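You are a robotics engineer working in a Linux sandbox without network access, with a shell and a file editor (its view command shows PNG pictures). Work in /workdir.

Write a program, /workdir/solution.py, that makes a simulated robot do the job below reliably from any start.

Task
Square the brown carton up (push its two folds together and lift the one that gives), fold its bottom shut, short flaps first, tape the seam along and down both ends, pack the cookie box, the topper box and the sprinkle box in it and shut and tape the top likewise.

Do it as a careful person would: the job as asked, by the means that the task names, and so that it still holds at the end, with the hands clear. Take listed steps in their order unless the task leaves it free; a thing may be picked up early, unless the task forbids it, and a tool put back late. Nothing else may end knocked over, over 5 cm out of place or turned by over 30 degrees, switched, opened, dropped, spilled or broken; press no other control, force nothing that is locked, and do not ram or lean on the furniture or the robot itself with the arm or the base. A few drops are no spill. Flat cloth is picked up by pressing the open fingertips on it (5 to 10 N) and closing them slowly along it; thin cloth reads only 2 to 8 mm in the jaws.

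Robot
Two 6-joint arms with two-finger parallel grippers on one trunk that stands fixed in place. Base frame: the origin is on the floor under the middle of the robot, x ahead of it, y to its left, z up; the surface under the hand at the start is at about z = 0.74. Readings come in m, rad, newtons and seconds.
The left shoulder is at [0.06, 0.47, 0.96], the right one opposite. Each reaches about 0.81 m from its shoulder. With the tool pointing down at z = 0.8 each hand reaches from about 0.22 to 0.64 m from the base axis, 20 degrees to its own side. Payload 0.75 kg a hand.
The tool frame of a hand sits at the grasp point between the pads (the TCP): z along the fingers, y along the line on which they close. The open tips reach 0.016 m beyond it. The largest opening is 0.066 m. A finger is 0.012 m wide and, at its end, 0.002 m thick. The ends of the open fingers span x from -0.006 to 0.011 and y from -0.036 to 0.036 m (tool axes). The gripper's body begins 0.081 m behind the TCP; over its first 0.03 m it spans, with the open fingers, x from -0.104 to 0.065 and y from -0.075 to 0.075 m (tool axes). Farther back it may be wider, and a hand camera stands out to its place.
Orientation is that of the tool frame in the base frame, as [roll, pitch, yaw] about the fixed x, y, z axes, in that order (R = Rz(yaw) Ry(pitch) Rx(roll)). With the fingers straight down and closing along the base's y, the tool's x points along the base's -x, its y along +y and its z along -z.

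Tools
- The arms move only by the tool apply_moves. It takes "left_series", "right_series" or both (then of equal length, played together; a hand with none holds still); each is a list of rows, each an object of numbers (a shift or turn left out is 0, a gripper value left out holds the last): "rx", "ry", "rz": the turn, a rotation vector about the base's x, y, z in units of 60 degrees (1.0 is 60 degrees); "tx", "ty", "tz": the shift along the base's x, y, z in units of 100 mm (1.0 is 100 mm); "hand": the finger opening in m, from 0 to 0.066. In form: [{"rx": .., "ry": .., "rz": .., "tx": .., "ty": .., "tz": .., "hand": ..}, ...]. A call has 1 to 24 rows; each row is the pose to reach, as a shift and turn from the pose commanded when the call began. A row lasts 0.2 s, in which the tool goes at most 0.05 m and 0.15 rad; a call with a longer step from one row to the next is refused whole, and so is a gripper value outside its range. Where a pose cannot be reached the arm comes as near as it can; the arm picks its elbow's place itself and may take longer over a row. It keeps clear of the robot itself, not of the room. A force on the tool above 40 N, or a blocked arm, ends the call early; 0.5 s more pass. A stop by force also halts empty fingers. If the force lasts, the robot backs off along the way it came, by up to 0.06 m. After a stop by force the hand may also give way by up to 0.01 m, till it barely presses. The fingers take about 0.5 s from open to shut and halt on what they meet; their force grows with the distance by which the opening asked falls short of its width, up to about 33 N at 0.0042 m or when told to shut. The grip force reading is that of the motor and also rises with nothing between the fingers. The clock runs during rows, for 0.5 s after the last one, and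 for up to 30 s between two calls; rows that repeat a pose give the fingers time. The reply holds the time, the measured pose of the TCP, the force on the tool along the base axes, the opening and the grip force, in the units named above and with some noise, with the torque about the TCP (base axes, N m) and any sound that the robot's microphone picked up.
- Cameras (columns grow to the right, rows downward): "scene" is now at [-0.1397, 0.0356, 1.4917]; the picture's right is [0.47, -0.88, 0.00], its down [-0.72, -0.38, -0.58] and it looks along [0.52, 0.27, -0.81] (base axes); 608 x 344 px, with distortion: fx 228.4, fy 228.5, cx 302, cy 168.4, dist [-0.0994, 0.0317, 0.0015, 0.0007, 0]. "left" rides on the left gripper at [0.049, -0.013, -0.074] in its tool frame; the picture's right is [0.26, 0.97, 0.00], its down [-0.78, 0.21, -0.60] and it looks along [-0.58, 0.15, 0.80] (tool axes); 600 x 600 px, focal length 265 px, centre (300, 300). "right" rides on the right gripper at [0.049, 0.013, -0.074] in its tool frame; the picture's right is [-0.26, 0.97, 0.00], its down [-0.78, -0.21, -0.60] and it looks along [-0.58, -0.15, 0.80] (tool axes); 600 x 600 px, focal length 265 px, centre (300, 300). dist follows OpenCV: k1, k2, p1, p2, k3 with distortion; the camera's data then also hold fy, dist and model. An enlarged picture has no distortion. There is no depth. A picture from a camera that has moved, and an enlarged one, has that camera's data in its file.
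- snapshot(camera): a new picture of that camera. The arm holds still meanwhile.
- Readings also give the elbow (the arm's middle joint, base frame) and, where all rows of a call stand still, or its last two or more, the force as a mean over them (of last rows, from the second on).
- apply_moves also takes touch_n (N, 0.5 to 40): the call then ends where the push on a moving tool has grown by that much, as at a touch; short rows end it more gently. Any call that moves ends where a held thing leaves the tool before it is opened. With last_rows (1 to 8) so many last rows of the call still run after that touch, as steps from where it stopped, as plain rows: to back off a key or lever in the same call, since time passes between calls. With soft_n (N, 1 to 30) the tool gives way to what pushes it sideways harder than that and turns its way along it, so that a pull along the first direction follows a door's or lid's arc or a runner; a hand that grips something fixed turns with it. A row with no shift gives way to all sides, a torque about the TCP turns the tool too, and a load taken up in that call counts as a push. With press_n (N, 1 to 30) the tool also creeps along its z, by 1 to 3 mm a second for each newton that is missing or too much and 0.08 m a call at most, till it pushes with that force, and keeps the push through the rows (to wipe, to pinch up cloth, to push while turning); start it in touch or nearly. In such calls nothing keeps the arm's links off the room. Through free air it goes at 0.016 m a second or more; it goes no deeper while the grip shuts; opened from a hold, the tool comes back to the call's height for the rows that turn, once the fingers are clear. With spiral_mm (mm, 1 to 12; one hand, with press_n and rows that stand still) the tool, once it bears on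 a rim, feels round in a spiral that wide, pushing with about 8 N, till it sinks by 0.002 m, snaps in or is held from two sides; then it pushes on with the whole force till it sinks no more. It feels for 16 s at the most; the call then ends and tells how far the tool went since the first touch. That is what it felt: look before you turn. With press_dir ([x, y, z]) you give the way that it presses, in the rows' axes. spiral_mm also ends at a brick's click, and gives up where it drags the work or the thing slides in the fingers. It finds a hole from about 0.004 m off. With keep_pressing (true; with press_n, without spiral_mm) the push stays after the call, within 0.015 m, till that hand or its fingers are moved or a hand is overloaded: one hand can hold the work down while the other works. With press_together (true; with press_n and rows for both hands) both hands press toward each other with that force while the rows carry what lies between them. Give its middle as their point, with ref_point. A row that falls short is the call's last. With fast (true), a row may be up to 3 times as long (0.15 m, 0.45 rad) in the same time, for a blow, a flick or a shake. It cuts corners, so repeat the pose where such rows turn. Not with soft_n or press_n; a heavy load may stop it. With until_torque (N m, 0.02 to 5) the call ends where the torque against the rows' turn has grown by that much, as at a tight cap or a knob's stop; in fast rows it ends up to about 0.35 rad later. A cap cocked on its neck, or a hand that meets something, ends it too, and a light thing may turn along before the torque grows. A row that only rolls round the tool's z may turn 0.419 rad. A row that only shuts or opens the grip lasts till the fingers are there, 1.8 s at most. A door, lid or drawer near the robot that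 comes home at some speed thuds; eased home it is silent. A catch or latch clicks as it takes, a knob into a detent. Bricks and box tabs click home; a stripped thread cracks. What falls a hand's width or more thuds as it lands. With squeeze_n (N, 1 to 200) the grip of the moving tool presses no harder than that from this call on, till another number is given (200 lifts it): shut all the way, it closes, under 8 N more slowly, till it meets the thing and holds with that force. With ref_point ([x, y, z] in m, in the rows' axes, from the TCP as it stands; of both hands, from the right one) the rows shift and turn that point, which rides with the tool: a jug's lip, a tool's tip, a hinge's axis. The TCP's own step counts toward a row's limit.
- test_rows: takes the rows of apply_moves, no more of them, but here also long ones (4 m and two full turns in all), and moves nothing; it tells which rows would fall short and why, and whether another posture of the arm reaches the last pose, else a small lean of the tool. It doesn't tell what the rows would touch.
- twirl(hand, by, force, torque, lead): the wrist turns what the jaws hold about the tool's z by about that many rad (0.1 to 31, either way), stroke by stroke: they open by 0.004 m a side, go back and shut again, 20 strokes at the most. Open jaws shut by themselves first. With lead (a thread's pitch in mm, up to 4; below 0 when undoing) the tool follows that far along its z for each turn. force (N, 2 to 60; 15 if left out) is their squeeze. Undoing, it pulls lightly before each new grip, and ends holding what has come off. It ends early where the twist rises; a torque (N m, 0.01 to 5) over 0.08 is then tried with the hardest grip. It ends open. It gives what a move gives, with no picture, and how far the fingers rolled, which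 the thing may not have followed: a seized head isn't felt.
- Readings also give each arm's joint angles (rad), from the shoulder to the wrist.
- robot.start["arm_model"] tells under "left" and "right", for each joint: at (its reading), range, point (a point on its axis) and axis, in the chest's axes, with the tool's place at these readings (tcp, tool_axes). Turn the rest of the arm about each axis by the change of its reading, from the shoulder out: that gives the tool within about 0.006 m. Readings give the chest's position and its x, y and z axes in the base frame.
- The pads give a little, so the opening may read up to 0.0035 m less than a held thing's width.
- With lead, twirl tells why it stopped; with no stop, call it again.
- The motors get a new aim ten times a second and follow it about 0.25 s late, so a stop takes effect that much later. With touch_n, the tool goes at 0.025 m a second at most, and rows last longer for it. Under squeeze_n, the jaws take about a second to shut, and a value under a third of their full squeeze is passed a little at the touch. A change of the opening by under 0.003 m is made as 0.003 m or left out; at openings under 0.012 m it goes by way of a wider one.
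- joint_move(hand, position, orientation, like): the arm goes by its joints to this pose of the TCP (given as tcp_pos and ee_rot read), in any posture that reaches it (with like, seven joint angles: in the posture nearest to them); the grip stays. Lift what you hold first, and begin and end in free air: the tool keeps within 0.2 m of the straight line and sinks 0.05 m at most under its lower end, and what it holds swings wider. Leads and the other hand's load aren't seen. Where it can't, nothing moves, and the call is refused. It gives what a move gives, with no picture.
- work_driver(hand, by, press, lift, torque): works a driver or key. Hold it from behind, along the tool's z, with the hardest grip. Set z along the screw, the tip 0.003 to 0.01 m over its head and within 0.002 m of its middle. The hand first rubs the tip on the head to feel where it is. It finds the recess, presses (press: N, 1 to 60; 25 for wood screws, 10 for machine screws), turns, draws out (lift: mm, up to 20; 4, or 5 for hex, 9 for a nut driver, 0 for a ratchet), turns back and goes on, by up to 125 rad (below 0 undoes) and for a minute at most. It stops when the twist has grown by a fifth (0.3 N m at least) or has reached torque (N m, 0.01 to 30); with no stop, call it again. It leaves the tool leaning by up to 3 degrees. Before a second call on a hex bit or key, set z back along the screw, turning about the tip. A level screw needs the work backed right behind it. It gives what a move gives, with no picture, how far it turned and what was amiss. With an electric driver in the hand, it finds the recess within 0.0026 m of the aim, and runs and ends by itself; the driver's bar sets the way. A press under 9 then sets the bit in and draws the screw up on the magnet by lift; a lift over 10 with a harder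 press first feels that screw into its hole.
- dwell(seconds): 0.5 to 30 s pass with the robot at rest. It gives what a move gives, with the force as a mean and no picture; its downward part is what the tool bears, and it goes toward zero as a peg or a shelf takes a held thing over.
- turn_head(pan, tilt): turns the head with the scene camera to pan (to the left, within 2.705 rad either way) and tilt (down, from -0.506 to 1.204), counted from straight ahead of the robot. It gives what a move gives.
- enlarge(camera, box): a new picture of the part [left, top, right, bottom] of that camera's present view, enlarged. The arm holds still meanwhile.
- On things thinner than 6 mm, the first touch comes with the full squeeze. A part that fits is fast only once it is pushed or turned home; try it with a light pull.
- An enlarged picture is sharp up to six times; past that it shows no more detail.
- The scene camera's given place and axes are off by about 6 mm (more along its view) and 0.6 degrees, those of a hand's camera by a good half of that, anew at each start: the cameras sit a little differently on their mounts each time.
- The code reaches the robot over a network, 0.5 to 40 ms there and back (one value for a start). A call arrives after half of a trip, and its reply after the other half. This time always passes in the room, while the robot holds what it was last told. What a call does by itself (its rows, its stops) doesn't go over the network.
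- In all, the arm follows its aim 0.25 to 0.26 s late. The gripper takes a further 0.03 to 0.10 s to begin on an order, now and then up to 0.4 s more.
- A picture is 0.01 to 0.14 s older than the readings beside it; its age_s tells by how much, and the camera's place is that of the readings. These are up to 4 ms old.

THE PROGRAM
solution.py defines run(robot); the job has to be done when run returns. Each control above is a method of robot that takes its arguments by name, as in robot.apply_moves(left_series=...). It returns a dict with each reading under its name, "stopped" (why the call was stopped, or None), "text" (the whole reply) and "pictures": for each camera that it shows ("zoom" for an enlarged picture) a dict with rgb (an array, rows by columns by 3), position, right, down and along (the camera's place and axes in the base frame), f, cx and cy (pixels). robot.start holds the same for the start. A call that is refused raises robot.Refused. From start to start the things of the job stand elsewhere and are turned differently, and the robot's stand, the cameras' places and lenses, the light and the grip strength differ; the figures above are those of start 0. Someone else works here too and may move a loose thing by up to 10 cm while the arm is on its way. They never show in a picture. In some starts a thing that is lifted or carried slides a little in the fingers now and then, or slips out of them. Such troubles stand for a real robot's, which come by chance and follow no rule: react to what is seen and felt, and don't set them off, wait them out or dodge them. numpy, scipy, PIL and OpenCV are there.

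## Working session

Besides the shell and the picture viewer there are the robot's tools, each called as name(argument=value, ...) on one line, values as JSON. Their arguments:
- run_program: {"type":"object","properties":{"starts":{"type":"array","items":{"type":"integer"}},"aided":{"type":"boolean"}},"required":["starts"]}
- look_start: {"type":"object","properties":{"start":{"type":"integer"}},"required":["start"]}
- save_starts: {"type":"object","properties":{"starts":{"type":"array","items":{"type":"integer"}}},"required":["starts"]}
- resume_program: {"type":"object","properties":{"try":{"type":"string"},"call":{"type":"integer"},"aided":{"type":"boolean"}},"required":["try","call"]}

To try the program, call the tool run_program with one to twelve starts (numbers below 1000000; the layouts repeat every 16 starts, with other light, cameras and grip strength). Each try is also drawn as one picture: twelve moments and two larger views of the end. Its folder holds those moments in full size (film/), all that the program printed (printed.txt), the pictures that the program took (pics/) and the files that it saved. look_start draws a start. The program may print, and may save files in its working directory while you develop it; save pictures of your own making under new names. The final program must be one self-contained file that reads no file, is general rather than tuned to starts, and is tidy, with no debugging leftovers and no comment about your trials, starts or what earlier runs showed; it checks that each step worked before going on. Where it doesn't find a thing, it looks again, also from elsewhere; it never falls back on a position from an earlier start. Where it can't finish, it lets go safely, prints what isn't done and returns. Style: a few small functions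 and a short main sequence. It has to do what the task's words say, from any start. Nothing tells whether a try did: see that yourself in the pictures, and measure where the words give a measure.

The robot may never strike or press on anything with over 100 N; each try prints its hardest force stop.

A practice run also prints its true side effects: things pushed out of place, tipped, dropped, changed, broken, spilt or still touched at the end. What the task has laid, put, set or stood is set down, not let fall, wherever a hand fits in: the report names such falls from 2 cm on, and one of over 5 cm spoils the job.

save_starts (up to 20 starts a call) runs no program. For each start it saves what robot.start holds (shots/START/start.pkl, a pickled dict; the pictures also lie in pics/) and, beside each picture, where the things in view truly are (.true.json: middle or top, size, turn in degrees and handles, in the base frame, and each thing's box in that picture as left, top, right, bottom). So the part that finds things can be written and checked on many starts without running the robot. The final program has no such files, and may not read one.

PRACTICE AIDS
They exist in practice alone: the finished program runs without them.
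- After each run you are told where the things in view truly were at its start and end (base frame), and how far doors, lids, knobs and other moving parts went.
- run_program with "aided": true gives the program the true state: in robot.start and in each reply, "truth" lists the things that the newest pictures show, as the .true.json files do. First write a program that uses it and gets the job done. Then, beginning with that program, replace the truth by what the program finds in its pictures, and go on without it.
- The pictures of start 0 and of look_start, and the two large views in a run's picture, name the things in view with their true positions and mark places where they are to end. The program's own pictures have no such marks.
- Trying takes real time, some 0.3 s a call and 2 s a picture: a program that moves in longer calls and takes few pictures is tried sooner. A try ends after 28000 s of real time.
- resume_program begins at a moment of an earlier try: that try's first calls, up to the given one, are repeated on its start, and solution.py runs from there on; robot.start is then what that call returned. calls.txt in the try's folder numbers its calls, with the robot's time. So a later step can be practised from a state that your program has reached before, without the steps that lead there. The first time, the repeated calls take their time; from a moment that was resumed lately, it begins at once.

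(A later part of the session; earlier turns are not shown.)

```bash
cd /workdir; cat src/d_steps.py
```

```text
# ---------------------------------------------------------------- making room

PACKING_ROOM, PICKING_REACH = vec(0.175, 0.19), 0.57      # kept free round the carton; from a shoulder to a box


def clearance(points, zones):
    """Least distance of table points from the rectangles (spot, half sizes); below 0 inside one."""
    return np.min([(np.abs((points - spot.c[:2]) @ spot.R[:2, :2]) - half).max(-1) for spot, half in zones], 0)


def obstacles(b, but):
    """Rectangles for what stands on the table and for what lies beyond its free part."""
    halves = {'flat': FLAT_HALF, 'carton': vec(END, HALF_WIDTH), **{name: size[:2] / 2 + 0.008 for name, size in BOXES.items()}}
    zones = [(b.at[name], half) for name, half in halves.items() if name in b.at and name != but]
    zones += [(Spot(b.at['gun'].at(*middle), b.at['gun'].yaw), vec(*half)) for middle, half in GUN_OUTLINE]
    return zones + [(Spot(vec(b.edge - 0.99, 0, 0), 0), 1), (Spot(vec(0, 1.58, 0), 0), 1),
                    (Spot(vec(b.back + 1, 0.115, 0), 0), vec(1, 0.23))]


def nearer_hand(point):
    return min(SIDE, key=lambda hand: radius(hand, point))


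def free_place(b, name, keep_out, reach):
    """The nearest place for a box that is out of the zones and within reach, by a clear straight way."""
    box, solid = b.at[name], obstacles(b, name)
    outline = np.array([box.at(x, y)[:2] - box.c[:2] for x in np.linspace(-0.5, 0.5, 5) * BOXES[name][0]
                        for y in vec(-0.5, 0.5) * BOXES[name][1]])
    if clearance(box.c[:2] + outline, keep_out).min() > 0 and radius(nearer_hand(box.c), box.c) < reach + 0.01:
        return box
    shifts = np.mgrid[-24:25, -24:25].reshape(2, -1).T * 0.01
    goals, ways = box.c[:2] + shifts, box.c[:2] + shifts * np.linspace(0.1, 1, 8)[:, None, None]
    squeeze = np.maximum(0, 0.012 - clearance(goals[:, None] + outline, keep_out + solid).min(-1))
    bump = np.maximum(0, -clearance(ways[:, :, None] + outline, solid).min((0, 2)))
    stretch = np.maximum(0, np.linalg.norm(goals - SHOULDER[nearer_hand(box.c)][:2], axis=1) - reach)
    cost = np.linalg.norm(shifts, axis=1) + 12 * (squeeze + bump + stretch)
    return Spot(vec(*goals[np.argmin(cost)], box.c[2]), box.yaw)


def reaching(hand, points, least=0):
    """Tool axes that lean towards the shoulder as far as it takes to reach the points."""
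    far = max(points, key=lambda point: radius(hand, point))
    lean = np.degrees(np.arcsin(np.clip((radius(hand, far) - 0.545) / 0.216, sin(least), sin(48))))
    return outward(hand, far) @ rot(Y, -lean)


def drag(b, tracks, press):
    """Press a fingertip of each hand named on the first point of its track and draw it through the others."""
    axes = {hand: reaching(hand, track, 20 * (len(tracks) - 1)) for hand, track in tracks.items()}

    def ways(part, up=0.0, force=0.0):
        return {hand: [tip(point + up * Z, axes[hand], 0, force * (0.4 * unit(track[-1] - track[0]) * (len(track[part]) > 1) - Z))
                       for point in track[part]] for hand, track in tracks.items()}

    first, last = slice(0, 1), slice(-1, None)
    b.move({hand: ways(first, 0.1)[hand] + ways(first, 0.02)[hand] for hand in tracks})
    b.move(ways(first, 0, press), speed=0.06, touching=True)
    b.move(ways(slice(None), 0, press), speed=0.08, touching=True)
    b.move({hand: ways(last)[hand] + ways(last, 0.1)[hand] for hand in tracks})
    b.park(*tracks)


def make_room(b, names, keep_out, reach):
    """Slide boxes out of the zones, and to within reach."""
    for _ in range(8):
        goals = {name: free_place(b, name, keep_out, reach) for name in names}
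        names_left = [name for name in names if not goals[name].near(b.at[name], 0.015, 360)]
        if not names_left:
            return
        name = names_left[0]
        start, way = b.at[name].c, goals[name].c - b.at[name].c
        top = start + Z * BOXES[name][2] / 2 - 0.005 * unit(way)
        drag(b, {nearer_hand(start): [top, top + way]}, 5)
        look_at_table(b)


def work_place(b, height):
    """Where the carton is taped: both hands reach it there, and it is clear of the gun."""
    return Spot(vec(max(0.37, b.edge + 0.095), max(0.01, b.gun_home.c[1] + 0.235), height), -20)


def squaring_place(b):
    """Where the flat carton is opened: its folds face the hands, with room for the right one beside the gun."""
    return Spot(vec(0.41, max(-0.125, b.gun_home.c[1] + 0.125) + FLAT_HALF[1], TABLE), 0)


def flat_contacts(start, goal):
    """A point on the flat carton for each hand: well apart, and as near to the shoulders as can be."""
    points = [(x, y, FLAT_TOP) for x in (-0.085, -0.025, 0.025, 0.085) for y in np.linspace(-0.14, 0.14, 7)]

    def cost(pair):
        ends = [[spot.at(*point) for point in pair] for spot in (start, goal)]
        crowding = sum(max(0, 0.17 - left[1] + right[1]) for left, right in ends)
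        return 5 * crowding + sum(max(0.45, *[radius(hand, end[k]) for end in ends]) ** 4
                                  for k, hand in enumerate(SIDE)) - 0.1 * np.hypot(*np.subtract(*pair)[:2])

    return dict(zip(SIDE, min(((left, right) for left in points for right in points), key=cost)))


def lay_out(b):
    """Slide the flat carton to where it is opened, and the boxes out of its way."""
    goal = squaring_place(b)
    keep_out = [(b.at['flat'].toward(goal, share), FLAT_HALF - 0.01) for share in (0.25, 0.5, 0.75)]
    keep_out += [(goal, FLAT_HALF), (Spot(goal.at(-0.02, 0.04), 0), vec(0.055, 0.31)), (work_place(b, 0), PACKING_ROOM)]
    make_room(b, BOXES, keep_out, PICKING_REACH)
    for _ in range(9):
        flat = b.at['flat']
        if flat.near(goal, 0.014, 3.5):
            return
        stage = flat.toward(goal, min(1, 35 / (abs(wrap(goal.yaw - flat.yaw)) + 1e-6)))
        drag(b, {hand: [flat.toward(stage, share).at(*point) for share in np.linspace(0, 1, 4)]
                 for hand, point in flat_contacts(flat, stage).items()}, 8)
        look_at_table(b)
    raise Trouble('the flat carton does not come to lie before the hands')


# ---------------------------------------------------------------- squaring the carton up

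def square_up(b):
    """Push the two folds together, lift the right one, and bend it on beyond square so that it stays."""
    flat, out, up = b.at['flat'], {hand: 0.02 for hand in SIDE}, {hand: 0.0 for hand in SIDE}

    def fold(hand, angle=0, inward=0.0, down=0.0, above=0.0):
        """The hand's way with the carton opened by an angle. From 65 degrees on the right one cups its corner."""
        if hand == 'left':
            lean, gap, shift = np.interp(angle, (35, 65), (45, 52)), 0, vec(0, 0, np.interp(angle, (35, 65), (0, 0.012)))
        else:
            lean, gap = np.interp(angle, (30, 65, 115, 135), (10, 45, 45, 52)), np.interp(angle, (65, 85), (0, 0.036))
            shift = vec(0, 0.15 * (1 - cos(angle)), max(0, 0.15 * sin(angle) - 0.004))
            shift += gap * vec(0, sin(lean) * np.tan(np.radians(90.1 - angle)) + cos(lean) / 2, -sin(lean) / 2)
        point = vec(-0.02, SIDE[hand] * (FLAT_HALF[1] + out[hand]), up[hand] + above) + shift
        return tip(flat.at(*point), leaning(flat, SIDE[hand] * Y, lean), gap, flat.R @ vec(0, -SIDE[hand] * inward, -down))

    def settle(values, axis, share=1.0):
        for hand in SIDE:
            values[hand] -= share * b.arm[hand].lag() @ (flat.R @ axis(hand))

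    def play(steps, speed):
        b.both(lambda hand: [fold(hand, *step) for step in steps], speed=speed, touching=True)

    b.both(lambda hand: [fold(hand, above=0.1), fold(hand, above=0.02)])
    play([(0, 0, 0, -0.007)], 0.06)
    b.both(lambda hand: [moved(b.arm[hand].want, -(b.arm[hand].lag()[2] + 0.001) * Z)], touching=True)
    for hand, height in (('left', 0.0023 + 0.0012 * (0, 1, 3, -1)[b.tries % 4]), ('right', 0.007)):
        up[hand], out[hand] = b.arm[hand].fingertip()[2] - TABLE + height, 0.012
    play([(0, 0, 0, 0.003), (0,)], 0.06)
    settle(up, lambda hand: Z, -0.7)
    out.update(left=0.0, right=0.0)
    play([(0,), (0, 8), (0, 18)], 0.06)
    settle(out, lambda hand: SIDE[hand] * Y)
    note(b, 'edge', 'up %.1f %.1f out %.1f %.1f' % (up['left'] * 1000, up['right'] * 1000, out['left'] * 1000, out['right'] * 1000))
    play([(0, 18), (7, 18), (14, 12), (25, 8), (35, 8)], 0.045)
    spread = (b.arm['right'].lag() - b.arm['left'].lag()) @ flat.R[:, 1]
    note(b, 'opened 35', 'spread %.1f' % (spread * 1000))
    if not -0.014 < spread < 0.013:
        play([(20, 10), (7, 10), (0, 6)] if spread > 0 else [], 0.06)
        b.both(lambda hand: [moved(b.arm[hand].want, vec(0, 0.02 * SIDE[hand], up)) for up in (0.005, 0.16)])
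        raise Trouble('the carton did not open')
    play([(45, 5), (55, 4), (65, 4)], 0.07)
    note(b, 'opened 65')
    play([(72, 3), (79, 3), (86, 3, 2), (95, 3, 3)], 0.06)
    b.go('right', fold('right', 95, 2, 9), touching=True)
    note(b, 'opened 95')
    up['right'] -= b.arm['right'].lag()[2]
    b.go('left', moved(b.arm['left'].want, vec(0, 0.05, 0.02)), moved(b.arm['left'].want, vec(0, 0.11, 0.17)))
    note(b, 'alone')
    b.go('right', *[fold('right', angle, 1.5, down) for angle, down in ((95, 9), (105, 7), (115, 5), (125, 4), (135, 4))],
         speed=0.08, hold=20, touching=True)
    note(b, 'overbent')
    b.go('right', *[fold('right', angle) for angle in range(125, 74, -10)], speed=0.1, touching=True)
    b.go('right', moved(b.arm['right'].want, vec(0, -0.06, 0.05)))
    b.park()
    del b.at['flat']


def tip_up(b, lying, pinches, swing, goal):
    """Pinch upright flaps of the carton, which lies with them towards the robot, and turn it till they point up.

    The swing's stops are (share of the way to the goal, height of the carton's middle, angle).
    """
    def holding(spot, pitch=0, gap=None):
        R = spot.R @ rot(Y, pitch)
        return {hand: Way(spot.c + R @ point, R @ rot(Y, -57) @ DOWN, gap) for hand, point in pinches.items()}

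    def play(*stops, **how):
        b.move({hand: [stop[hand] for stop in stops] for hand in pinches}, **how)

    b.move({hand: [Way(way.p + vec(-0.03, 0, 0.15), rot(Y, 20) @ way.R, OPEN), moved(way, lying.R @ vec(-0.06, 0, 0.05)),
                   moved(way, lying.R @ vec(-0.045, 0, 0.02))] for hand, way in holding(lying, gap=OPEN).items()})
    play(holding(lying), speed=0.08)
    play(holding(lying, gap=0), hold=2, touching=True)
    note(b, 'pinched')
    if not all(0.001 < b.arm[hand].gap() < 0.008 for hand in pinches):
        raise Trouble('the flaps are not between the fingers')
    play(*[holding(Spot(vec(*lying.toward(goal, share).c[:2], up), lying.toward(goal, share).yaw), pitch)
           for share, up, pitch in swing], speed=0.15, touching=True)
    note(b, 'swung')
    play(holding(goal, 90), speed=0.05, touching=True)
    play(holding(goal, 90, 0.04), hold=1, touching=True)
    b.move({hand: [Way(way.p + vec(-0.01, 0, 0.06), rot(Y, -20) @ way.R)] for hand, way in holding(goal, 90).items()})
    b.park(*pinches)


def stand_up(b):
    """Take the lying carton by its short bottom flaps and stand it on its top flaps."""
    goal = Spot(vec(max(0.34, b.edge + 0.07), 0, ON_FLAPS), 0)
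    swing = ((0.15, ON_SIDE + 0.06, 8), (0.7, ON_FLAPS + 0.05, 45), (1, ON_FLAPS + 0.03, 80), (1, ON_FLAPS + 0.012, 90))
    tip_up(b, find_tube(b), {hand: vec(-0.105, side * HALF_LENGTH, 0.022) for hand, side in SIDE.items()}, swing, goal)
    b.at['carton'] = Spot(goal.c, -90)


# ---------------------------------------------------------------- flaps

def on_flap(carton, out, angle, rho, off=0.004, along=0.0):
    """A point rho from the hinge of the upper flap on the wall that faces `out`, and `off` from its outer face.

    The flap's angle is 0 when it stands up and 90 when it is shut; `along` runs beside the hinge, as y for a
    short flap and as x for a long one.
    """
    short = abs(out[0]) > 0.5
    hinge = out * HALF_LENGTH + SHORT_HINGE * Z + along * Y if short else out * HALF_WIDTH + LONG_HINGE * Z + along * X
    return carton.at(*hinge + rho * (cos(angle) * Z - sin(angle) * out) + off * (cos(angle) * out + sin(angle) * Z))


def leaning(carton, out, degrees):
    """Tool axes that close along the carton's y, with the wrist leaning towards `out`."""
    return carton.R @ rot(np.cross(Z, out), degrees) @ DOWN


def crease_push(carton, out, angle, rho, splayed=False):
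    """The force that it takes to fold a flap on, in or out, at this angle; a fresh crease resists most at 25 degrees."""
    moment = np.sign(angle) * np.interp(abs(angle), (0, 10, 20, 35, 75), (0, 0.27, 0.43, 0.43, 0.28))
    if splayed:
        moment = np.interp(angle, (-40, 10), (0, 0.28))
    return carton.R @ (-cos(angle) * out - sin(angle) * Z) * moment / rho * (0.68 if abs(out[0]) > 0.5 else 1)


def tuck_bottom_flaps(b):
    """Bend both short flaps far into the carton, which stands crosswise, so that they spring back to level."""
    carton = find_carton(b, 'open')

    def finger(hand, angle, rho, lean, off=0.004, effort=0.0):
        out = -SIDE[hand] * X
        return tip(on_flap(carton, out, angle, rho, off), leaning(carton, out, lean) @ rot(Z, -90), 0,
                   effort * crease_push(carton, out, angle, rho))

    b.both(lambda hand: [finger(hand, 0, 0.11, 22, 0.04), finger(hand, 0, 0.055, 22, 0.025)])
    bend = [(angle, 0.055, 22) for angle in (0, 10, 20, 35, 50, 70)] + [(90, 0.048, 15), (110, 0.042, 10), (135, 0.037, 5)]
    b.both(lambda hand: [finger(hand, *step, effort=1) for step in bend] + [finger(hand, 160, 0.034, 2, effort=1.6)],
           speed=0.07, touching=True)
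    b.call('dwell', seconds=8)
    note(b, 'tucked')
    b.both(lambda hand: [finger(hand, 130, 0.035, 5), finger(hand, 90, 0.045, 10, 0.02), finger(hand, 90, 0.03, 15, 0.11)],
           touching=True)
    b.park()


def swing_round(b):
    """Turn the standing carton by its near long flap to where it is taped."""
    carton, goal = find_carton(b, 'tucked'), work_place(b, ON_FLAPS)

    def pinching(share, up, gap):
        spot = carton.toward(goal, share)
        return Way(on_flap(spot, -Y, 0, 0.058 + up, 0), spot.R @ DOWN, gap)

    b.go('right', pinching(0, 0.07, 0.045), pinching(0, 0, 0.045))
    b.grip('right', 0)
    if not 0.001 < b.arm['right'].gap() < 0.008:
        raise Trouble('the long flap is not between the fingers')
    b.go('right', *[pinching(share, 0.001, 0) for share in (0.25, 0.5, 0.75, 1)], speed=0.12, touching=True)
    b.grip('right', 0.04)
    b.lift(0.06, 'right')
    b.park('right')
    b.at['carton'] = goal


HOLD_AT, LONG_RHO, HOLD_PUSH = -0.072, 0.048, 13      # the left hand on the long flaps: x, from the hinge, force


def on_long_flap(carton, hand, along, angle=90, rho=LONG_RHO, off=0.004, push=0 * Z):
    out = SIDE[hand] * Y
    return tip(on_flap(carton, out, angle, rho, off, along), leaning(carton, out, max(35, 35 - angle / 3)), 0, push)


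def fold_long_flap(b, carton, hand, along, start=0):
    """Fold the hand's long flap shut from the angle at which it stands; the other hand braces the carton."""
    b.go(hand, *[on_long_flap(carton, hand, along, angle, 0.125, 0.03) for angle in (start / 2, start)],
         on_long_flap(carton, hand, along, start, off=0.025))
    ways = [on_long_flap(carton, hand, along, angle, push=crease_push(carton, SIDE[hand] * Y, angle, LONG_RHO, start < 0))
            for angle in (*range(start, 0, 15), 0, 10, 20, 35, 50, 65, 80)]
    b.braced(hand, *ways, on_long_flap(carton, hand, along, push=-11 * Z), speed=0.07)
    note(b, hand + ' shut')
    if b.arm[hand].lag()[2] < -0.014:
        raise Trouble('a long flap does not go down')


def take_over(b, carton):
    """The left hand spreads its fingers from its flap over both, which frees the right hand."""
    along = (b.arm['right'].want.p - carton.c) @ carton.R[:, 0]
    b.go('right', *[on_long_flap(carton, 'right', x, 84, push=-3 * Z) for x in (along, 0.03)],
         on_long_flap(carton, 'right', 0.03, push=-8 * Z), speed=0.08, touching=True)
    note(b, 'slid')
    point = on_flap(carton, Y, 90, LONG_RHO, 0.003, HOLD_AT)
    ways = []
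    for share in (0.25, 0.5, 0.75, 1):
        R, gap = carton.R @ rot(Y, -20 * share) @ rot(X, -35 * (1 - share)) @ DOWN, 0.06 * share
        ways.append(tip(point - R[:, 1] * gap / 2, R, gap, -5 * Z))
    b.go('left', *ways, speed=0.05, touching=True)
    b.go('left', tip(carton.at(HOLD_AT, 0, LID + 0.0015), ways[-1].R, 0.06, -HOLD_PUSH * Z), touching=True)
    b.go('right', moved(b.arm['right'].want, carton.R @ vec(0, -0.04, 0.08)))
    b.park('right')
    note(b, 'held')


def shut_bottom(b):
    """Fold both long flaps over the short ones and hold them down."""
    carton = b.at['carton'] = find_carton(b, 'tucked')
    pinch = Way(on_flap(carton, -Y, 0, 0.058, 0, -0.04), carton.R @ DOWN, 0.045)
    b.go('right', moved(pinch, 0.07 * Z), pinch)
    b.grip('right', 0)
    fold_long_flap(b, carton, 'left', HOLD_AT)
    b.grip('right', 0.04)
    b.go('right', moved(pinch, 0.055 * Z, 0.04))
    fold_long_flap(b, carton, 'right', HOLD_AT + 0.02)
    take_over(b, carton)
```

```bash
cd /workdir; cat src/e_tape.py src/f_top.py
```

```text
# ---------------------------------------------------------------- taping

def holding_gun(point, yaw, pitch, roll=90, push=0 * Z, weight=GUN_WEIGHT):
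    """The way of the right hand that puts the gun's roller on a point."""
    G = rot(Z, yaw) @ rot(Y, pitch) @ rot(X, roll)
    reach = G @ (ROLLER - GUN_GRIP.p)
    load = wrench(push, reach) + wrench(weight * Z, G @ (GUN_MIDDLE - GUN_GRIP.p))
    return Way(point - reach, G @ GUN_GRIP.R, None, load)


def rearing(gun):
    """Ways that stand the lying gun up on its nose, so that its weight does not twist it in the fingers."""
    ways = []
    for pitch, roll, share in ((0, 7, 0), (12, 15, 0.15), (24, 35, 0.5), (32, 65, 1)):
        yaw = gun.yaw + share * wrap(-15 - gun.yaw)
        axle = rot(Z, yaw) @ rot(Y, pitch) @ rot(X, roll) @ Z
        rise = ROLLER_RADIUS * np.hypot(*axle[:2]) - 0.002 - GUN_HEIGHT
        ways.append(holding_gun(gun.at(*ROLLER + rise * Z) + GUN_HEIGHT * axle, yaw, pitch, roll, weight=1.5 * (pitch > 0)))
    return ways


def hanging(carton, lean):
    """The gun in the air beside the carton, on its way there and back."""
    return holding_gun(vec(*carton.at(0.13, -0.17)[:2], carton.c[2] + 0.11), carton.yaw, 90 - lean)


def fetch_gun(b):
    ways = rearing(find_gun(b))
    b.grip('right', 0.05)
    b.jump('right', moved(ways[0], 0.12 * Z), wrist_up=True)
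    b.go('right', moved(ways[0], 0.045 * Z))
    b.go('right', ways[0], speed=0.08)
    b.go('right', ways[0]._replace(gap=0), hold=3, touching=True)
    note(b, 'gun gripped')
    if not 0.017 < b.arm['right'].gap() < 0.026:
        raise Trouble('the handle of the gun is not between the fingers')
    b.go('right', *ways[1:], speed=0.12, touching=True)
    note(b, 'reared')


def return_gun(b):
    ways = rearing(b.gun_home)[::-1]
    b.go('right', ways[0]._replace(p=ways[0].p + 0.1 * Z), ways[0]._replace(p=ways[0].p + 0.03 * Z))
    b.go('right', *ways, speed=0.08, touching=True)
    b.grip('right', 0.05)
    b.lift(0.12, 'right')
    b.park('right')


class Roller:
    """Steers the gun's roller in the plane of the seam, by stops (x, z, lean of the gun)."""

    def __init__(self, b, carton):
        self.b, self.carton, self.shift, self.stop = b, carton, np.zeros(3), None

    def go(self, *stops, push=0 * Z, speed=0.1):
        ways = []
        for stop in np.array(stops, float):
            last = stop if self.stop is None else self.stop
            for x, z, lean in np.linspace(last, stop, 2 + int(abs(stop[2] - last[2]) / 12))[1:]:
                ways.append(holding_gun(self.carton.at(*vec(x, 0, z) + self.shift), self.carton.yaw, 90 - lean,
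                                        push=self.carton.R @ push))
            self.stop = stop
        self.b.braced('right', *ways, speed=speed)

    def lag(self):
        want, now = self.b.arm['right'].want, self.b.arm['right'].pose()
        reach = GUN_GRIP.R.T @ (ROLLER - GUN_GRIP.p)
        return (want.p + want.R @ reach - now.p - now.R @ reach) @ self.carton.R

    def settle(self, push):
        """Move the aim to where the roller is along the push, so that only the push bears on it. Tells how far."""
        ahead = -self.lag() @ unit(push)
        self.shift += ahead * unit(push)
        return ahead

    def feel(self, push, gap):
        """Creep along the push till the carton answers it, which should be after the gap."""
        self.shift -= gap * unit(push)
        self.stop[:2] += gap * unit(push)[::2]
        for _ in range(10):
            self.shift += 0.003 * unit(push)
            self.go(self.stop, push=push, speed=0.05)
            if self.settle(push) < -0.0005:
                return
        raise Trouble('the roller does not meet the carton')

    def touch_top(self, x, lean):
        """Learn where the roller truly is: its height by touching the flaps, the rest by sight."""
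        self.go((x, ABOVE + 0.02, lean))
        self.feel(-2.5 * Z, 0.02)
        self.shift[:2] += vec(x, 0) - find_roller(self.b, self.carton, self.b.arm['right'].pose(), x)
        note(self.b, 'felt top', self)
        self.go((x, ABOVE + 0.015, lean))

    def roll(self, *stops, push):
        """Roll through the stops, and tell whether tape was heard coming off all the way."""
        heard = []
        for stop in stops:
            self.go(stop, push=push, speed=0.04)
            heard.append('rip' in self.b.heard)
            note(self.b, 'roll', self)
            if abs(self.settle(push)) > 0.014:
                raise Trouble('the roller has left the face of the carton')
        return all(heard[1:])


OUTSIDE, ABOVE, LEG = END + ROLLER_RADIUS, LID + ROLLER_RADIUS, -0.005     # the roller's x at a wall, its z on top and lowest
FAR_LEAN, NEAR_LEAN, WALL_PUSH, TOP_PUSH = -52, 80, 7.5, 8.0


def tape_far_end(roller):
    roller.go((OUTSIDE, ABOVE + 0.05, 0), speed=0.15)
    roller.touch_top(0.085, -35)
    roller.go((OUTSIDE + 0.02, ABOVE + 0.015, -40), (OUTSIDE + 0.02, LEG, FAR_LEAN))
    roller.feel(-3 * X, 0.02)
    roller.roll((OUTSIDE, LEG, FAR_LEAN), (OUTSIDE, 0.035, FAR_LEAN), push=-WALL_PUSH * X)
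    roller.go((OUTSIDE, ABOVE + 0.004, FAR_LEAN + 5), push=-WALL_PUSH * X, speed=0.025)
    note(roller.b, 'far top', roller)
    roller.go((END - 0.008, ABOVE + 0.02, FAR_LEAN + 10))


def tape_along(roller):
    b, carton = roller.b, roller.carton
    roller.touch_top(0.085, 0)
    roller.go((END - 0.01, ABOVE + 0.01, 0))
    roller.roll(*[(x, ABOVE, 0) for x in (END - 0.01, 0.055, 0.005)], push=-TOP_PUSH * Z)
    b.go('left', moved(b.arm['left'].want, 0.02 * Z), moved(b.arm['left'].want, carton.R @ vec(-0.05, 0.17, 0.07), 0.04))
    roller.roll(*[(x, ABOVE, 8) for x in (-0.04, -0.085)], push=-TOP_PUSH * Z)
    roller.go((-END - 0.012, ABOVE, 8), push=-TOP_PUSH * Z, speed=0.03)
    note(b, 'near top', roller)
    roller.go((-END - 0.012, ABOVE + 0.02, 8), (-END, ABOVE + 0.02, 40))


def steady(carton, up=0.0, push=0 * Z):
    """The left fingertips on the far half of the taped flaps, clear of the gun at the near wall."""
    point = carton.at(0.03, 0.025, LID + up)
    return tip(point, rot(Z, heading(point - SHOULDER['left']) - 25) @ rot(Y, -55) @ DOWN, 0, push)


def tape_near_end(roller):
    b, carton = roller.b, roller.carton
    low_lean = np.interp(carton.c[2], (ON_BOTTOM, ON_FLAPS), (74, NEAR_LEAN))     # keeps the wrist off the robot's base
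    roller.touch_top(-0.075, NEAR_LEAN)
    roller.go((-OUTSIDE - 0.018, ABOVE + 0.015, NEAR_LEAN), (-OUTSIDE - 0.018, 0.041, NEAR_LEAN))
    roller.shift[2] += roller.lag()[2]
    b.go('left', steady(carton, 0.06), steady(carton, 0.015))
    b.go('left', steady(carton, 0, -13 * Z), speed=0.06, touching=True)
    roller.feel(3 * X, 0.018)
    roller.roll((-OUTSIDE, 0.041, NEAR_LEAN), (-OUTSIDE, 0.015, NEAR_LEAN), (-OUTSIDE, LEG, low_lean), push=WALL_PUSH * X)
    roller.go((-OUTSIDE - 0.012, LEG, low_lean - 5), (-OUTSIDE - 0.025, LEG, 30))
    roller.feel(4 * X, 0.02)
    note(b, 'cut', roller)
    roller.go((-OUTSIDE - 0.04, LEG, 30), (-OUTSIDE - 0.04, ABOVE + 0.05, 30))
    b.go('left', steady(carton, 0.08))
    b.park('left')


# ---------------------------------------------------------------- turning over and packing

def lay_on_end(b):
    """Lift the carton between two fingertips near one end, so that it swings round, and lower it on the other end."""
    carton = find_carton(b, 'taped')

    def finger(hand, along, height, angle, squeeze=0.0, gap=0.0):
        side = SIDE[hand]
        R = rot(X, side * 12) @ rot(Y, angle + 180 * (side < 0)) @ rot(X, -side * 90)
        point = carton.at(along, side * (HALF_WIDTH + 0.002 + gap), TABLE + height - carton.c[2])
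        return tip(point, carton.R @ R @ DOWN, 0, carton.R @ vec(0, -side * squeeze, 0))

    def play(*stops, **how):
        b.both(lambda hand: [finger(hand, *stop) for stop in stops], **how)

    for hand in SIDE:
        b.jump(hand, finger(hand, -0.06, 0.19, 0, gap=0.06), wrist_up=hand == 'right')
    play((-0.06, 0.12, 0, 0, 0.03))
    play((-0.06, 0.12, 0), (-0.06, 0.12, 0, 11), speed=0.05, touching=True)
    note(b, 'squeezed')
    play((-0.04, 0.19, 25, 11), (0.0, 0.25, 55, 11), speed=0.1, touching=True)
    note(b, 'lifted')
    play((0.03, 0.25, 100, 11), speed=0.1, touching=True)
    note(b, 'rolled')
    play((0.04, 0.2, 92, 11), (0.04, 0.173, 90, 11), (0.04, 0.165, 90, 5), speed=0.06, touching=True)
    note(b, 'lowered')
    play((0.04, 0.165, 90, 0, 0.03), (0.04, 0.27, 70, 0, 0.09))
    b.park()
    b.at['carton'] = Spot(vec(*carton.at(0.04, 0)[:2], ON_END), carton.yaw)


def stand_on_bottom(b):
    """Take the carton, which lies on its end, by a long flap and stand it on its taped bottom."""
    goal = work_place(b, ON_BOTTOM)
    swing = ((0.1, ON_END + 0.02, 5), (0.5, ON_END + 0.035, 35), (0.9, ON_END, 65), (1, ON_BOTTOM + 0.02, 90))
    tip_up(b, find_carton(b, 'on end'), {'right': vec(-0.105, -HALF_WIDTH, 0)}, swing, goal)
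    b.at['carton'] = goal


def splay_long_flaps(b):
    """Bend both long flaps outwards, so that a hand gets down into the carton."""
    carton = b.at['carton'] = find_carton(b, 'upright')

    def finger(hand, angle, rho=0.05, off=-0.007, effort=0.0):
        out = SIDE[hand] * Y
        return tip(on_flap(carton, out, -angle, rho, off), leaning(carton, out, 10 + angle / 8) @ rot(Z, -90 * SIDE[hand]), 0,
                   effort * crease_push(carton, out, -angle, rho))

    b.both(lambda hand: [Way(finger(hand, 0, 0.13, 0.05).p, carton.R @ DOWN, 0), finger(hand, 0, 0.105, -0.022)])
    b.both(lambda hand: [finger(hand, 0, 0.05, -0.022)], speed=0.1)
    note(b, 'inside')
    b.both(lambda hand: [finger(hand, angle, effort=1) for angle in (0, 10, 20, 35, 50, 65, 80, 95)], speed=0.07, hold=10,
           touching=True)
    note(b, 'splayed')
    b.both(lambda hand: [finger(hand, 65), finger(hand, 45, 0.06, -0.02), finger(hand, 35, 0.13, -0.02)])
    b.park()


# For each box: its place along the carton, what it stands on, and how the hand leans to keep off the near flap.
FLOOR = -0.042
SLOTS = {'cookie box': (-0.048, 0, 15), 'topper box': (0.02, 0, 0), 'sprinkle box': (-0.042, 0.038, 12)}
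GRIP_DEPTH = 0.003


def pick_up(b, name):
    box = b.at[name]
    hand, top = nearer_hand(box.c), Z * (BOXES[name][2] / 2 - GRIP_DEPTH)
    R = reaching(hand, [box.c]) @ rot(Z, -wrap(box.yaw - heading(box.c - SHOULDER[hand]), 180))
    grasp = Way(box.c + top, R, OPEN)
    b.go(hand, moved(grasp, 0.13 * Z), moved(grasp, 0.045 * Z))
    grasp = aim_at_box(b, hand, name, grasp)
    b.go(hand, moved(grasp, -0.03 * grasp.R[:, 2]), grasp, speed=0.07)
    b.grip(hand, 0, 15)
    note(b, 'gripped')
    if abs(b.arm[hand].gap() - BOXES[name][1] + 0.001) > 0.005:
        raise Trouble(f'the {name} is not between the fingers')
    b.go(hand, moved(b.arm[hand].want, 0.06 * Z), Way(box.c + 0.21 * Z - 0.08 * unit(box.c - SHOULDER[hand]) * vec(1, 1, 0),
                                                      outward(hand, box.c)))
    return hand


def put_in(b, hand, name):
    carton, side, (along, base, lean), height = b.at['carton'], SIDE[hand], SLOTS[name], BOXES[name][2]
    shift = np.zeros(3)

    def over(x, y, bottom, lean=0):
        R = carton.R @ rot(Y, lean) @ rot(Z, -90 * side) @ DOWN
        return Way(carton.at(x, side * y, bottom + height / 2) + shift - R[:, 2] * (height / 2 - GRIP_DEPTH), R)

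    b.go(hand, over(0, 0.2, 0.125), over(0, 0.08, 0.125), over(0, 0.012, 0.075))
    shift -= find_held(b, name, carton.at(0, side * 0.012, 0.075 + height / 2))
    rest = FLOOR + base + BOXES[name][1] / 2 * sin(lean)
    b.go(hand, over(along / 3, 0, 0.06), over(along / 2, 0, rest + 0.035, lean / 2), over(along, 0, rest + 0.012, lean), speed=0.1)
    b.go(hand, over(along, 0, rest - 0.001, lean), speed=0.04, touching=True)
    note(b, 'set down')
    b.grip(hand, min(OPEN, BOXES[name][1] + 0.012), 200)
    b.go(hand, over(along + 0.03 * sin(lean), 0, rest + 0.03, lean), over(0, 0.02, 0.075), over(0, 0.09, 0.125), speed=0.12)
    b.park(hand)
    del b.at[name]
    b.packed.append(name)


def pack(b, name):
    look_at_table(b)
    make_room(b, [name], [(b.at['carton'], PACKING_ROOM)], PICKING_REACH)
    b.at['carton'] = find_carton(b, 'splayed')
    put_in(b, pick_up(b, name), name)


def shut_top(b):
    """Fold the short flaps; the far one is bent far in so that it stays, the near one is held till a long flap covers it."""
    carton = b.at['carton'] = find_carton(b, 'splayed')

    def finger(hand, angle, rho, lean, off=0.008, effort=0.0):
        out = -SIDE[hand] * X
        R = carton.R @ rot(Y, -SIDE[hand] * lean) @ rot(X, -25 * SIDE[hand]) @ DOWN
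        return tip(on_flap(carton, out, angle, rho, off, 0.025), R, 0, effort * crease_push(carton, out, angle, rho))

    b.both(lambda hand: [finger(hand, 0, 0.115, 8, 0.035), finger(hand, 0, 0.05, 12, 0.028)])
    b.both(lambda hand: [finger(hand, angle, 0.05, 12, 0.008 - angle / 25000, 1) for angle in (0, 10, 20, 35, 50, 65, 80, 95)],
           speed=0.07, touching=True)
    note(b, 'short shut')
    b.go('left', b.arm['left'].want._replace(load=wrench(-8 * Z, 0 * Z)), touching=True)
    b.braced('right', finger('right', 115, 0.043, 8, 0.005, 1), finger('right', 138, 0.038, 5, 0.007, 1),
             finger('right', 160, 0.034, 4, 0.008, 1.3), speed=0.06)
    b.call('dwell', seconds=8)
    note(b, 'far tucked')
    b.braced('right', finger('right', 130, 0.035, 5), finger('right', 90, 0.045, 5, 0.02), finger('right', 90, 0.05, 0, 0.09))
    note(b, 'far free')
    fold_long_flap(b, carton, 'right', HOLD_AT + 0.04, -60)
    b.go('left', moved(b.arm['left'].want, 0.02 * Z), moved(b.arm['left'].want, carton.R @ vec(0, 0.04, 0.1)))
    fold_long_flap(b, carton, 'left', HOLD_AT, -60)
    take_over(b, carton)


def slide_shut(b):
    """Slide the carton, its flaps held shut, to where the gun gets down both ends although it stands low."""
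    goal = Spot(vec(0.503, max(-0.065, b.gun_home.c[1] + 0.21), ON_BOTTOM), -42)
    for _ in range(4):
        carton = b.at['carton'] = find_carton(b, 'held')
        if carton.near(goal, 0.009, 3):
            return
        held = {'left': b.arm['left'].want, 'right': on_long_flap(carton, 'right', 0.07, push=-8 * Z)}

        def sliding(hand, share, effort=0.45):
            way, spot = held[hand], carton.toward(goal, share)
            local = (way.p - carton.c) @ carton.R
            pull = effort * (2 - way.load[2]) * unit(goal.at(*local) - way.p)
            return Way(spot.at(*local), spot.R @ carton.R.T @ way.R, way.gap, way.load + wrench(pull, 0 * Z))

        b.go('right', moved(held['right'], carton.R @ vec(0, -0.04, 0.08)), moved(held['right'], 0.015 * Z))
        b.go('right', held['right'], speed=0.06, touching=True)
        b.both(lambda hand: [sliding(hand, share) for share in (0, 0.25, 0.5, 0.75, 1)] + [sliding(hand, 1, 0)],
               speed=0.06, touching=True)
        note(b, 'slid')
        b.go('right', moved(b.arm['right'].want, 0.015 * Z), moved(b.arm['right'].want, goal.R @ vec(0, -0.04, 0.08)))
        b.park('right')
    raise Trouble('the carton does not slide to where it is taped')
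```

```bash
cd /workdir; cat dev/wrap.py dev/sol_main.py
```

```text
"""dev wrapper: builds the program from src/, with truth stubs, checkpoints and logs"""
import os,re,glob,pickle,time,types,sys,json,traceback
import numpy as np
np.set_printoptions(precision=3,suppress=True,linewidth=170)
def build(parts):
    m=types.ModuleType('main'); sys.modules['main']=m
    src=''.join(open(f).read() for f in sorted(glob.glob('/workdir/src/*.py')) if os.path.basename(f)[0] in parts)
    open('main_used.py','w').write(src); exec(compile(src,'main_used.py','exec'),m.__dict__); return m
def startno(): return int(re.search(r'start(\d+)',os.getcwd()).group(1))
G=types.SimpleNamespace(n=0,truth={},t0=time.time(),last=None,k=0,cam=None)
def T(): return G.truth
def hook(m):
    orig=m.Bench.call
    def call(b,tool,**k):
        class R:
            def __getattr__(s,name):
                def f(**kk):
                    r=getattr(real,name)(**kk); G.n+=1; G.last=r if 'clock' in r else G.last
                    if 'truth' in r:
                        G.now={t['name'].replace('brown carton','c'):t for t in r['truth']}; G.truth.update(G.now)
                    odd={a:v for a,v in r.items() if not a.startswith(('left_','right_','chest','head')) and a not in('truth','pictures','stopped','text','clock') and 'allow a turn' not in a and 'stop' not in a}
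                    if odd.get('heard') in('rip',): odd.pop('heard')
                    if (odd or r['stopped']) and name not in('enlarge','snapshot'): print('  !!',G.n,str(r['stopped'])[:120],str(odd)[:260])
                    if name in('enlarge','snapshot'):
                        pic=list(r['pictures'].values())[0]
                        pickle.dump(dict(pic=pic,truth=G.now if 'truth' in r else {},tag=G.tag,read={a:v for a,v in G.last.items() if a.startswith(('left_','right_'))},args=kk),open(f'see/{G.n:03d}_{G.tag}.pkl','wb'))
                    return r
                return f
        real=b.robot; b.robot=R()
        try: return orig(b,tool,**k)
        finally: b.robot=real
    lead=m.Arm.lead
    def lead2(a,way,q=None):
        r=lead(a,way,q); q=a.q; w=np.linalg.norm(way.p-m.WRIST*way.R[:,2]-m.SHOULDER[a.hand]); ey=.47-.3059*np.sin(q[1]+.1974)*np.sin(q[0])
        bad='elbow %.3f'%ey if a.hand=='left' and ey>.53 else 'wrist %.3f'%w if w>.585 else 'limit %s'%q if min((q-m.JOINT_RANGE[:,0]).min(),(m.JOINT_RANGE[:,1]-q).min())<.02 else None
        if bad and G.warn!=(G.n,a.hand): G.warn=G.n,a.hand; print('  ??',G.n+1,a.hand,bad,way.p)
        return r
    m.Arm.lead=lead2; G.warn=0
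    m.Bench.call=call; G.tag='x'; G.now={}
    m.note=lambda b,tag,*a: note(m,b,tag,*a)
def cframe():
    """centre and axes (right->left wall, front->back, bottom->top)"""
    from scipy.spatial.transform import Rotation as Rot
    A=np.array; mm=[];t=[]; N=G.now; th=90
    for k in('left','right','back'):
        if f'c {k} wall' in N: th=N[f'c {k} wall']['now']; th=180-th if k=='back' else th
    d=A([-np.cos(np.radians(th)),np.sin(np.radians(th)),0])
    W={'front':-.0765*d,'back':.0765*d,'left':A([.1115,0,0]),'right':A([-.1115,0,0])}
    for k,p in W.items():
        for e,s in(('bottom',-1),('top',1)):
            f=N.get(f'c {k} {e} flap')
            if f: mm.append(p+A([0,0,s*(.048 if k in('front','back') else .0445)])); t.append(f['pivot'])
        f=N.get(f'c {k} wall')
        if f: mm.append(p); t.append(f['centre'])
    if len(t)<3: return None
    mm=A(mm);t=A(t); r,e=Rot.align_vectors(t-t.mean(0),mm-mm.mean(0))
    return t.mean(0)-r.apply(mm.mean(0)),r.as_matrix(),th
def true_gun(m,b):
    from scipy.spatial.transform import Rotation as Rot
    t=G.truth['red tape gun']; R=b.arm['right'].pose().R; c=np.array(t['centre']); v=c-t['handles'][0]
    return c,Rot.align_vectors([m.unit(v),-R[:,1]],[m.unit(m.vec(.0934,.017,0)),m.Y],weights=[1,1])[0].as_matrix()
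def note(m,b,tag,extra=''):
    o=f'[{G.n} {G.last["clock"]:.0f}s] {tag}:'
    o+=' '+' '.join(sorted(k[2].upper()*(k[2:6]=='back')+k[2]*(k[2:6]!='back')+k.split()[2][0]+'%.0f'%t['now'] for k,t in G.now.items() if 'now' in t and abs(t['now'])>.7))
    f=cframe()
    if f: o+=f' c={np.round(f[0]*1000).astype(int)} y{(m.heading(f[1][:,1])+45)%180-135:.0f} t{np.degrees(np.arccos(min(1,abs(f[1][2,2])))):.0f}'
    for h,a in b.arm.items():
        if abs(a.want.p[1])<.399 or a.want.p[2]<1.03: o+=f' {h[0]}{np.round(a.lag()*1000).astype(int)}F{np.round(a.push()).astype(int)}w{a.gap()*1000:.0f}'
    if tag in('gripped','set down','see splayed','far free') and f:
        k=true_carton(m,b.at['carton'])
        for n in m.BOXES:
            if n in G.now and n in b.packed+[getattr(G,'box','')]: p=(np.array(G.now[n]['centre'])-k.c)@k.R*1000; o+=f' {n[:3]}{np.round(p).astype(int)}' if abs(p[1])<80 else ''
    if hasattr(extra,'stop'):
        r=extra; c,G_=true_gun(m,b); f=cframe(); k=true_carton(m,r.carton); p=(c+G_@m.ROLLER-k.c)@k.R*1000; a=b.arm['right']; tq=np.dot(a.reading['right_wrist_torque'],k.R[:,1])
        o=f'[{G.n}] {tag} {np.round(r.stop*(1000,1000,1)).astype(int)} true{np.round(p).astype(int)} cant{np.round(np.degrees(G_[:,2]@k.R)[[0,2]]).astype(int)} lag{np.round(r.lag()*1000).astype(int)} sh{np.round(r.shift*1000).astype(int)} Tq{tq:.2f} w{a.gap()*1000:.1f} c{np.round((k.c-r.carton.c)*1000).astype(int)}{k.yaw-r.carton.yaw:.0f} {b.heard[:9]} g{np.round((np.array(G.truth['red tape gun']['handles'][0])-a.pose().p)@a.pose().R*1000).astype(int)}'; extra=''
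    print(re.sub(r'\[ +','[',re.sub(' +',' ',o)),extra)
def true_carton(m,old):
    f=cframe()
    if f is None: return old
    return m.Spot(f[0],old.yaw+m.wrap(m.heading(f[1][:,0])-old.yaw,180))
def zoom(m,b,P,half,tag):
    G.tag=tag
    if G.cam is None: G.cam=b.call('snapshot',camera='scene')['pictures']['scene']
    c=G.cam; d=P-c['position']; z=d@c['along']; x,y=d@c['right']/z,d@c['down']/z; r2=x*x+y*y; g=1+c['dist'][0]*r2+c['dist'][1]*r2*r2
    u,v=c['cx']+c['f']*x*g,c['cy']+c['f']*y*g; h=half*c['f']/z; H,W=c['rgb'].shape[:2]; w=h*W/H
    return b.call('enlarge',camera='scene',box=[int(max(0,u-w)),int(max(0,v-h)),int(min(W,u+w)),int(min(H,v+h))])
def wrist(m,b,h,tag): G.tag=tag; return b.call('snapshot',camera=h)
EDGE={0:.22,6:.29,**{k:.21 for k in(1,3,4,5,13,14)}}; BACK={6:.76,1:.645,3:.645,14:.645}
def stubs(m):
    vec,Spot=m.vec,m.Spot
    def look_at_table(b):
        zoom(m,b,vec(.48,.04,.75),.3,'table'); t=G.truth; L=startno()%16
        b.edge,b.back=EDGE.get(L,.245),BACK.get(L,.69)
        for n in m.BOXES:
            if n not in b.packed: b.at[n]=Spot(t[n]['centre'],t[n]['yaw'])
        g=t['red tape gun']; b.at['gun']=Spot(g['centre'],g['yaw'])
        if 'carton' not in b.at:
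            i=t['c inside']; a=i['yaw']; c=vec(*i['top'])+m.rot(m.Z,a)@vec(.0415,0,0); c=c+m.rot(m.Z,a+90)@vec(0,-.075,0)*1
            # 'inside' top lies 0.0415 towards the bottom flaps from the front wall's centre
            c=vec(*i['top'])+m.rot(m.Z,a+90)@vec(.0415,-.075,0); b.at['flat']=Spot(vec(c[0],c[1],.74),a+90)
        L=[f'{n[:3]}{np.round(s.c[:2]*1000).astype(int)}{s.yaw:.0f}' for n,s in b.at.items()]; print('   table',' '.join(x for x in L if x not in getattr(G,'L',[]))); G.L=L
    def find_tube(b):
        zoom(m,b,vec(.41,.12,.82),.2,'tube'); c,R,th=cframe(); note(m,b,'tube')
        return Spot(c,m.wrap(m.heading(R[:,0])-90,180))
    def find_carton(b,state):
        old=b.at['carton']; zoom(m,b,old.c+.02*m.Z,.2,state); note(m,b,'see '+state)
        if cframe() is None: print('no truth'); return old
        c,R,th=cframe()
        return Spot(vec(c[0],c[1],old.c[2]),old.yaw+m.wrap(m.heading(R[:,1])-90-old.yaw,180))
    def find_gun(b):
        zoom(m,b,vec(.46,-.3,.77),.16,'gun'); g=G.truth['red tape gun']; return Spot(g['centre'],g['yaw'])
    def find_roller(b,carton,pose,x):
        zoom(m,b,carton.at(x,0,.1),.17,'roller'); c,G_=true_gun(m,b); return ((c+G_@m.ROLLER-carton.c)@carton.R)[:2]
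    def aim_at_box(b,hand,name,grasp):
        wrist(m,b,hand,'box'); G.box=name; return grasp
    def find_held(b,name,point):
        zoom(m,b,point,.13,'held'); e=vec(*G.truth[name]['centre'])-point; print('   held off',np.round(e*1000),G.truth[name]['yaw']); return e*vec(1,1,0)
    for k,v in list(locals().items()):
        if callable(v) and k not in('vec','Spot'): setattr(m,k,v)
def play(robot,m,steps,stop=None):
    os.makedirs('st',exist_ok=True); os.makedirs('see',exist_ok=True); out=sys.stdout; sys.stdout=open('log.txt','w',buffering=1)
    b=m.Bench(robot); b.packed=[]; G.last=robot.start; first=0
    G.now={t['name'].replace('brown carton','c'):t for t in robot.start.get('truth',[])}; G.truth.update(G.now)
    key=lambda r:(round(r['clock'],1),tuple(np.round(r['left_tcp_pos'],2)),tuple(np.round(r['right_tcp_pos'],2)))
    if robot.start['clock']>0:
        best=None
        for f in sorted(glob.glob(f'/workdir/runs/*_start{startno()}/st/*.ck')):
            if os.getcwd() in f: continue
            d=pickle.load(open(f,'rb'))
            e=abs(d['key'][0]-robot.start['clock'])+20*np.abs(np.subtract(d['key'][1:],key(robot.start)[1:])).sum()
            if best is None or e<=best[0]: best=e,f,d
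        e,f,d=best; print('resumed',f[14:],'%.2f'%e)
        b.__dict__.update(d['b']); G.n=d['n']; G.truth={**d['truth'],**G.now}; G.cam=d['cam']
        for a in b.arm.values(): a.reading=robot.start
        first=[s[0] for s in steps].index(d['next']) if d['next'] in [s[0] for s in steps] else 0
    def save(name):
        st={k:v for k,v in b.__dict__.items() if k!='robot'}
        for a in b.arm.values(): a.reading={k:v for k,v in a.reading.items() if k not in('pictures','truth','text')}
        r=st.get('r')
        if r: r.b=None
        pickle.dump(dict(b=st,n=G.n,truth=G.truth,cam=G.cam,next=name,key=key(G.last)),open(f'st/{G.n:03d}_{name}.ck','wb'))
    for name,f in steps[first:]:
        save(name)
        if name==stop: print('stop before',name,'call',G.n); break
        print(f'== {name} call {G.n} t={G.last["clock"]:.0f} rt={time.time()-G.t0:.0f}')
        try: f(b)
        except Exception as e:
            print('FAILED',name,repr(e)[:200],[f'{x.name}:{x.lineno}' for x in traceback.extract_tb(e.__traceback__)][1:5]); note(m,b,'fail')
            try: zoom(m,b,m.vec(.4,.03,.82),.22,'fail')
            except Exception: pass
            break
    sys.stdout=out; L=open('log.txt').read().splitlines(); print('\n'.join([l[:170] for l in L if l.startswith(('FAIL','stop b')) or '!!' in l and 'heard' not in l][-4:]),'rt',int(time.time()-G.t0))
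    return b
import sys; sys.path.insert(0,'/workdir/dev')
import wrap
def run(robot):
    m=wrap.build('abdef'); wrap.hook(m); wrap.stubs(m); Z=m.Z
    def survey(b):
        b.call('turn_head',pan=.1,tilt=.95); b.park(); m.look_at_table(b); b.gun_home=b.at['gun']
    def square(b):
        for b.tries in range(4):
            try: return m.square_up(b)
            except m.Trouble as e: print(e); b.park(); m.look_at_table(b); m.lay_out(b)
    def gun(b):
        c=b.at['carton']=m.find_carton(b,'held'); m.fetch_gun(b); w=b.arm['right'].want
        b.go('right',w._replace(p=w.p+.08*Z),m.hanging(c,10))
    def far(b): b.r=m.Roller(b,b.at['carton']); m.tape_far_end(b.r)
    def along(b): b.r.b=b; m.tape_along(b.r)
    def near(b):
        b.r.b=b; c=b.r.carton; m.tape_near_end(b.r); b.go('right',m.hanging(c,30)); m.return_gun(b); m.find_carton(b,'taped'); m.find_gun(b)
    steps=[('survey',survey),('lay_out',m.lay_out),('square',square),('stand',m.stand_up),('tuck',m.tuck_bottom_flaps),('swing',m.swing_round),('shut_bottom',m.shut_bottom),
      ('tape_bottom',gun),('far',far),('along',along),('near',near),('flip',m.lay_on_end),('upright',m.stand_on_bottom),('splay',m.splay_long_flaps),
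      *[(n.split()[0],lambda b,n=n:m.pack(b,n)) for n in m.BOXES],('shut_top',m.shut_top),('tape_top',m.slide_shut),('gun2',gun),('far2',far),('along2',along),('near2',near),('end',None)]
    wrap.play(robot,m,steps,'end')
```

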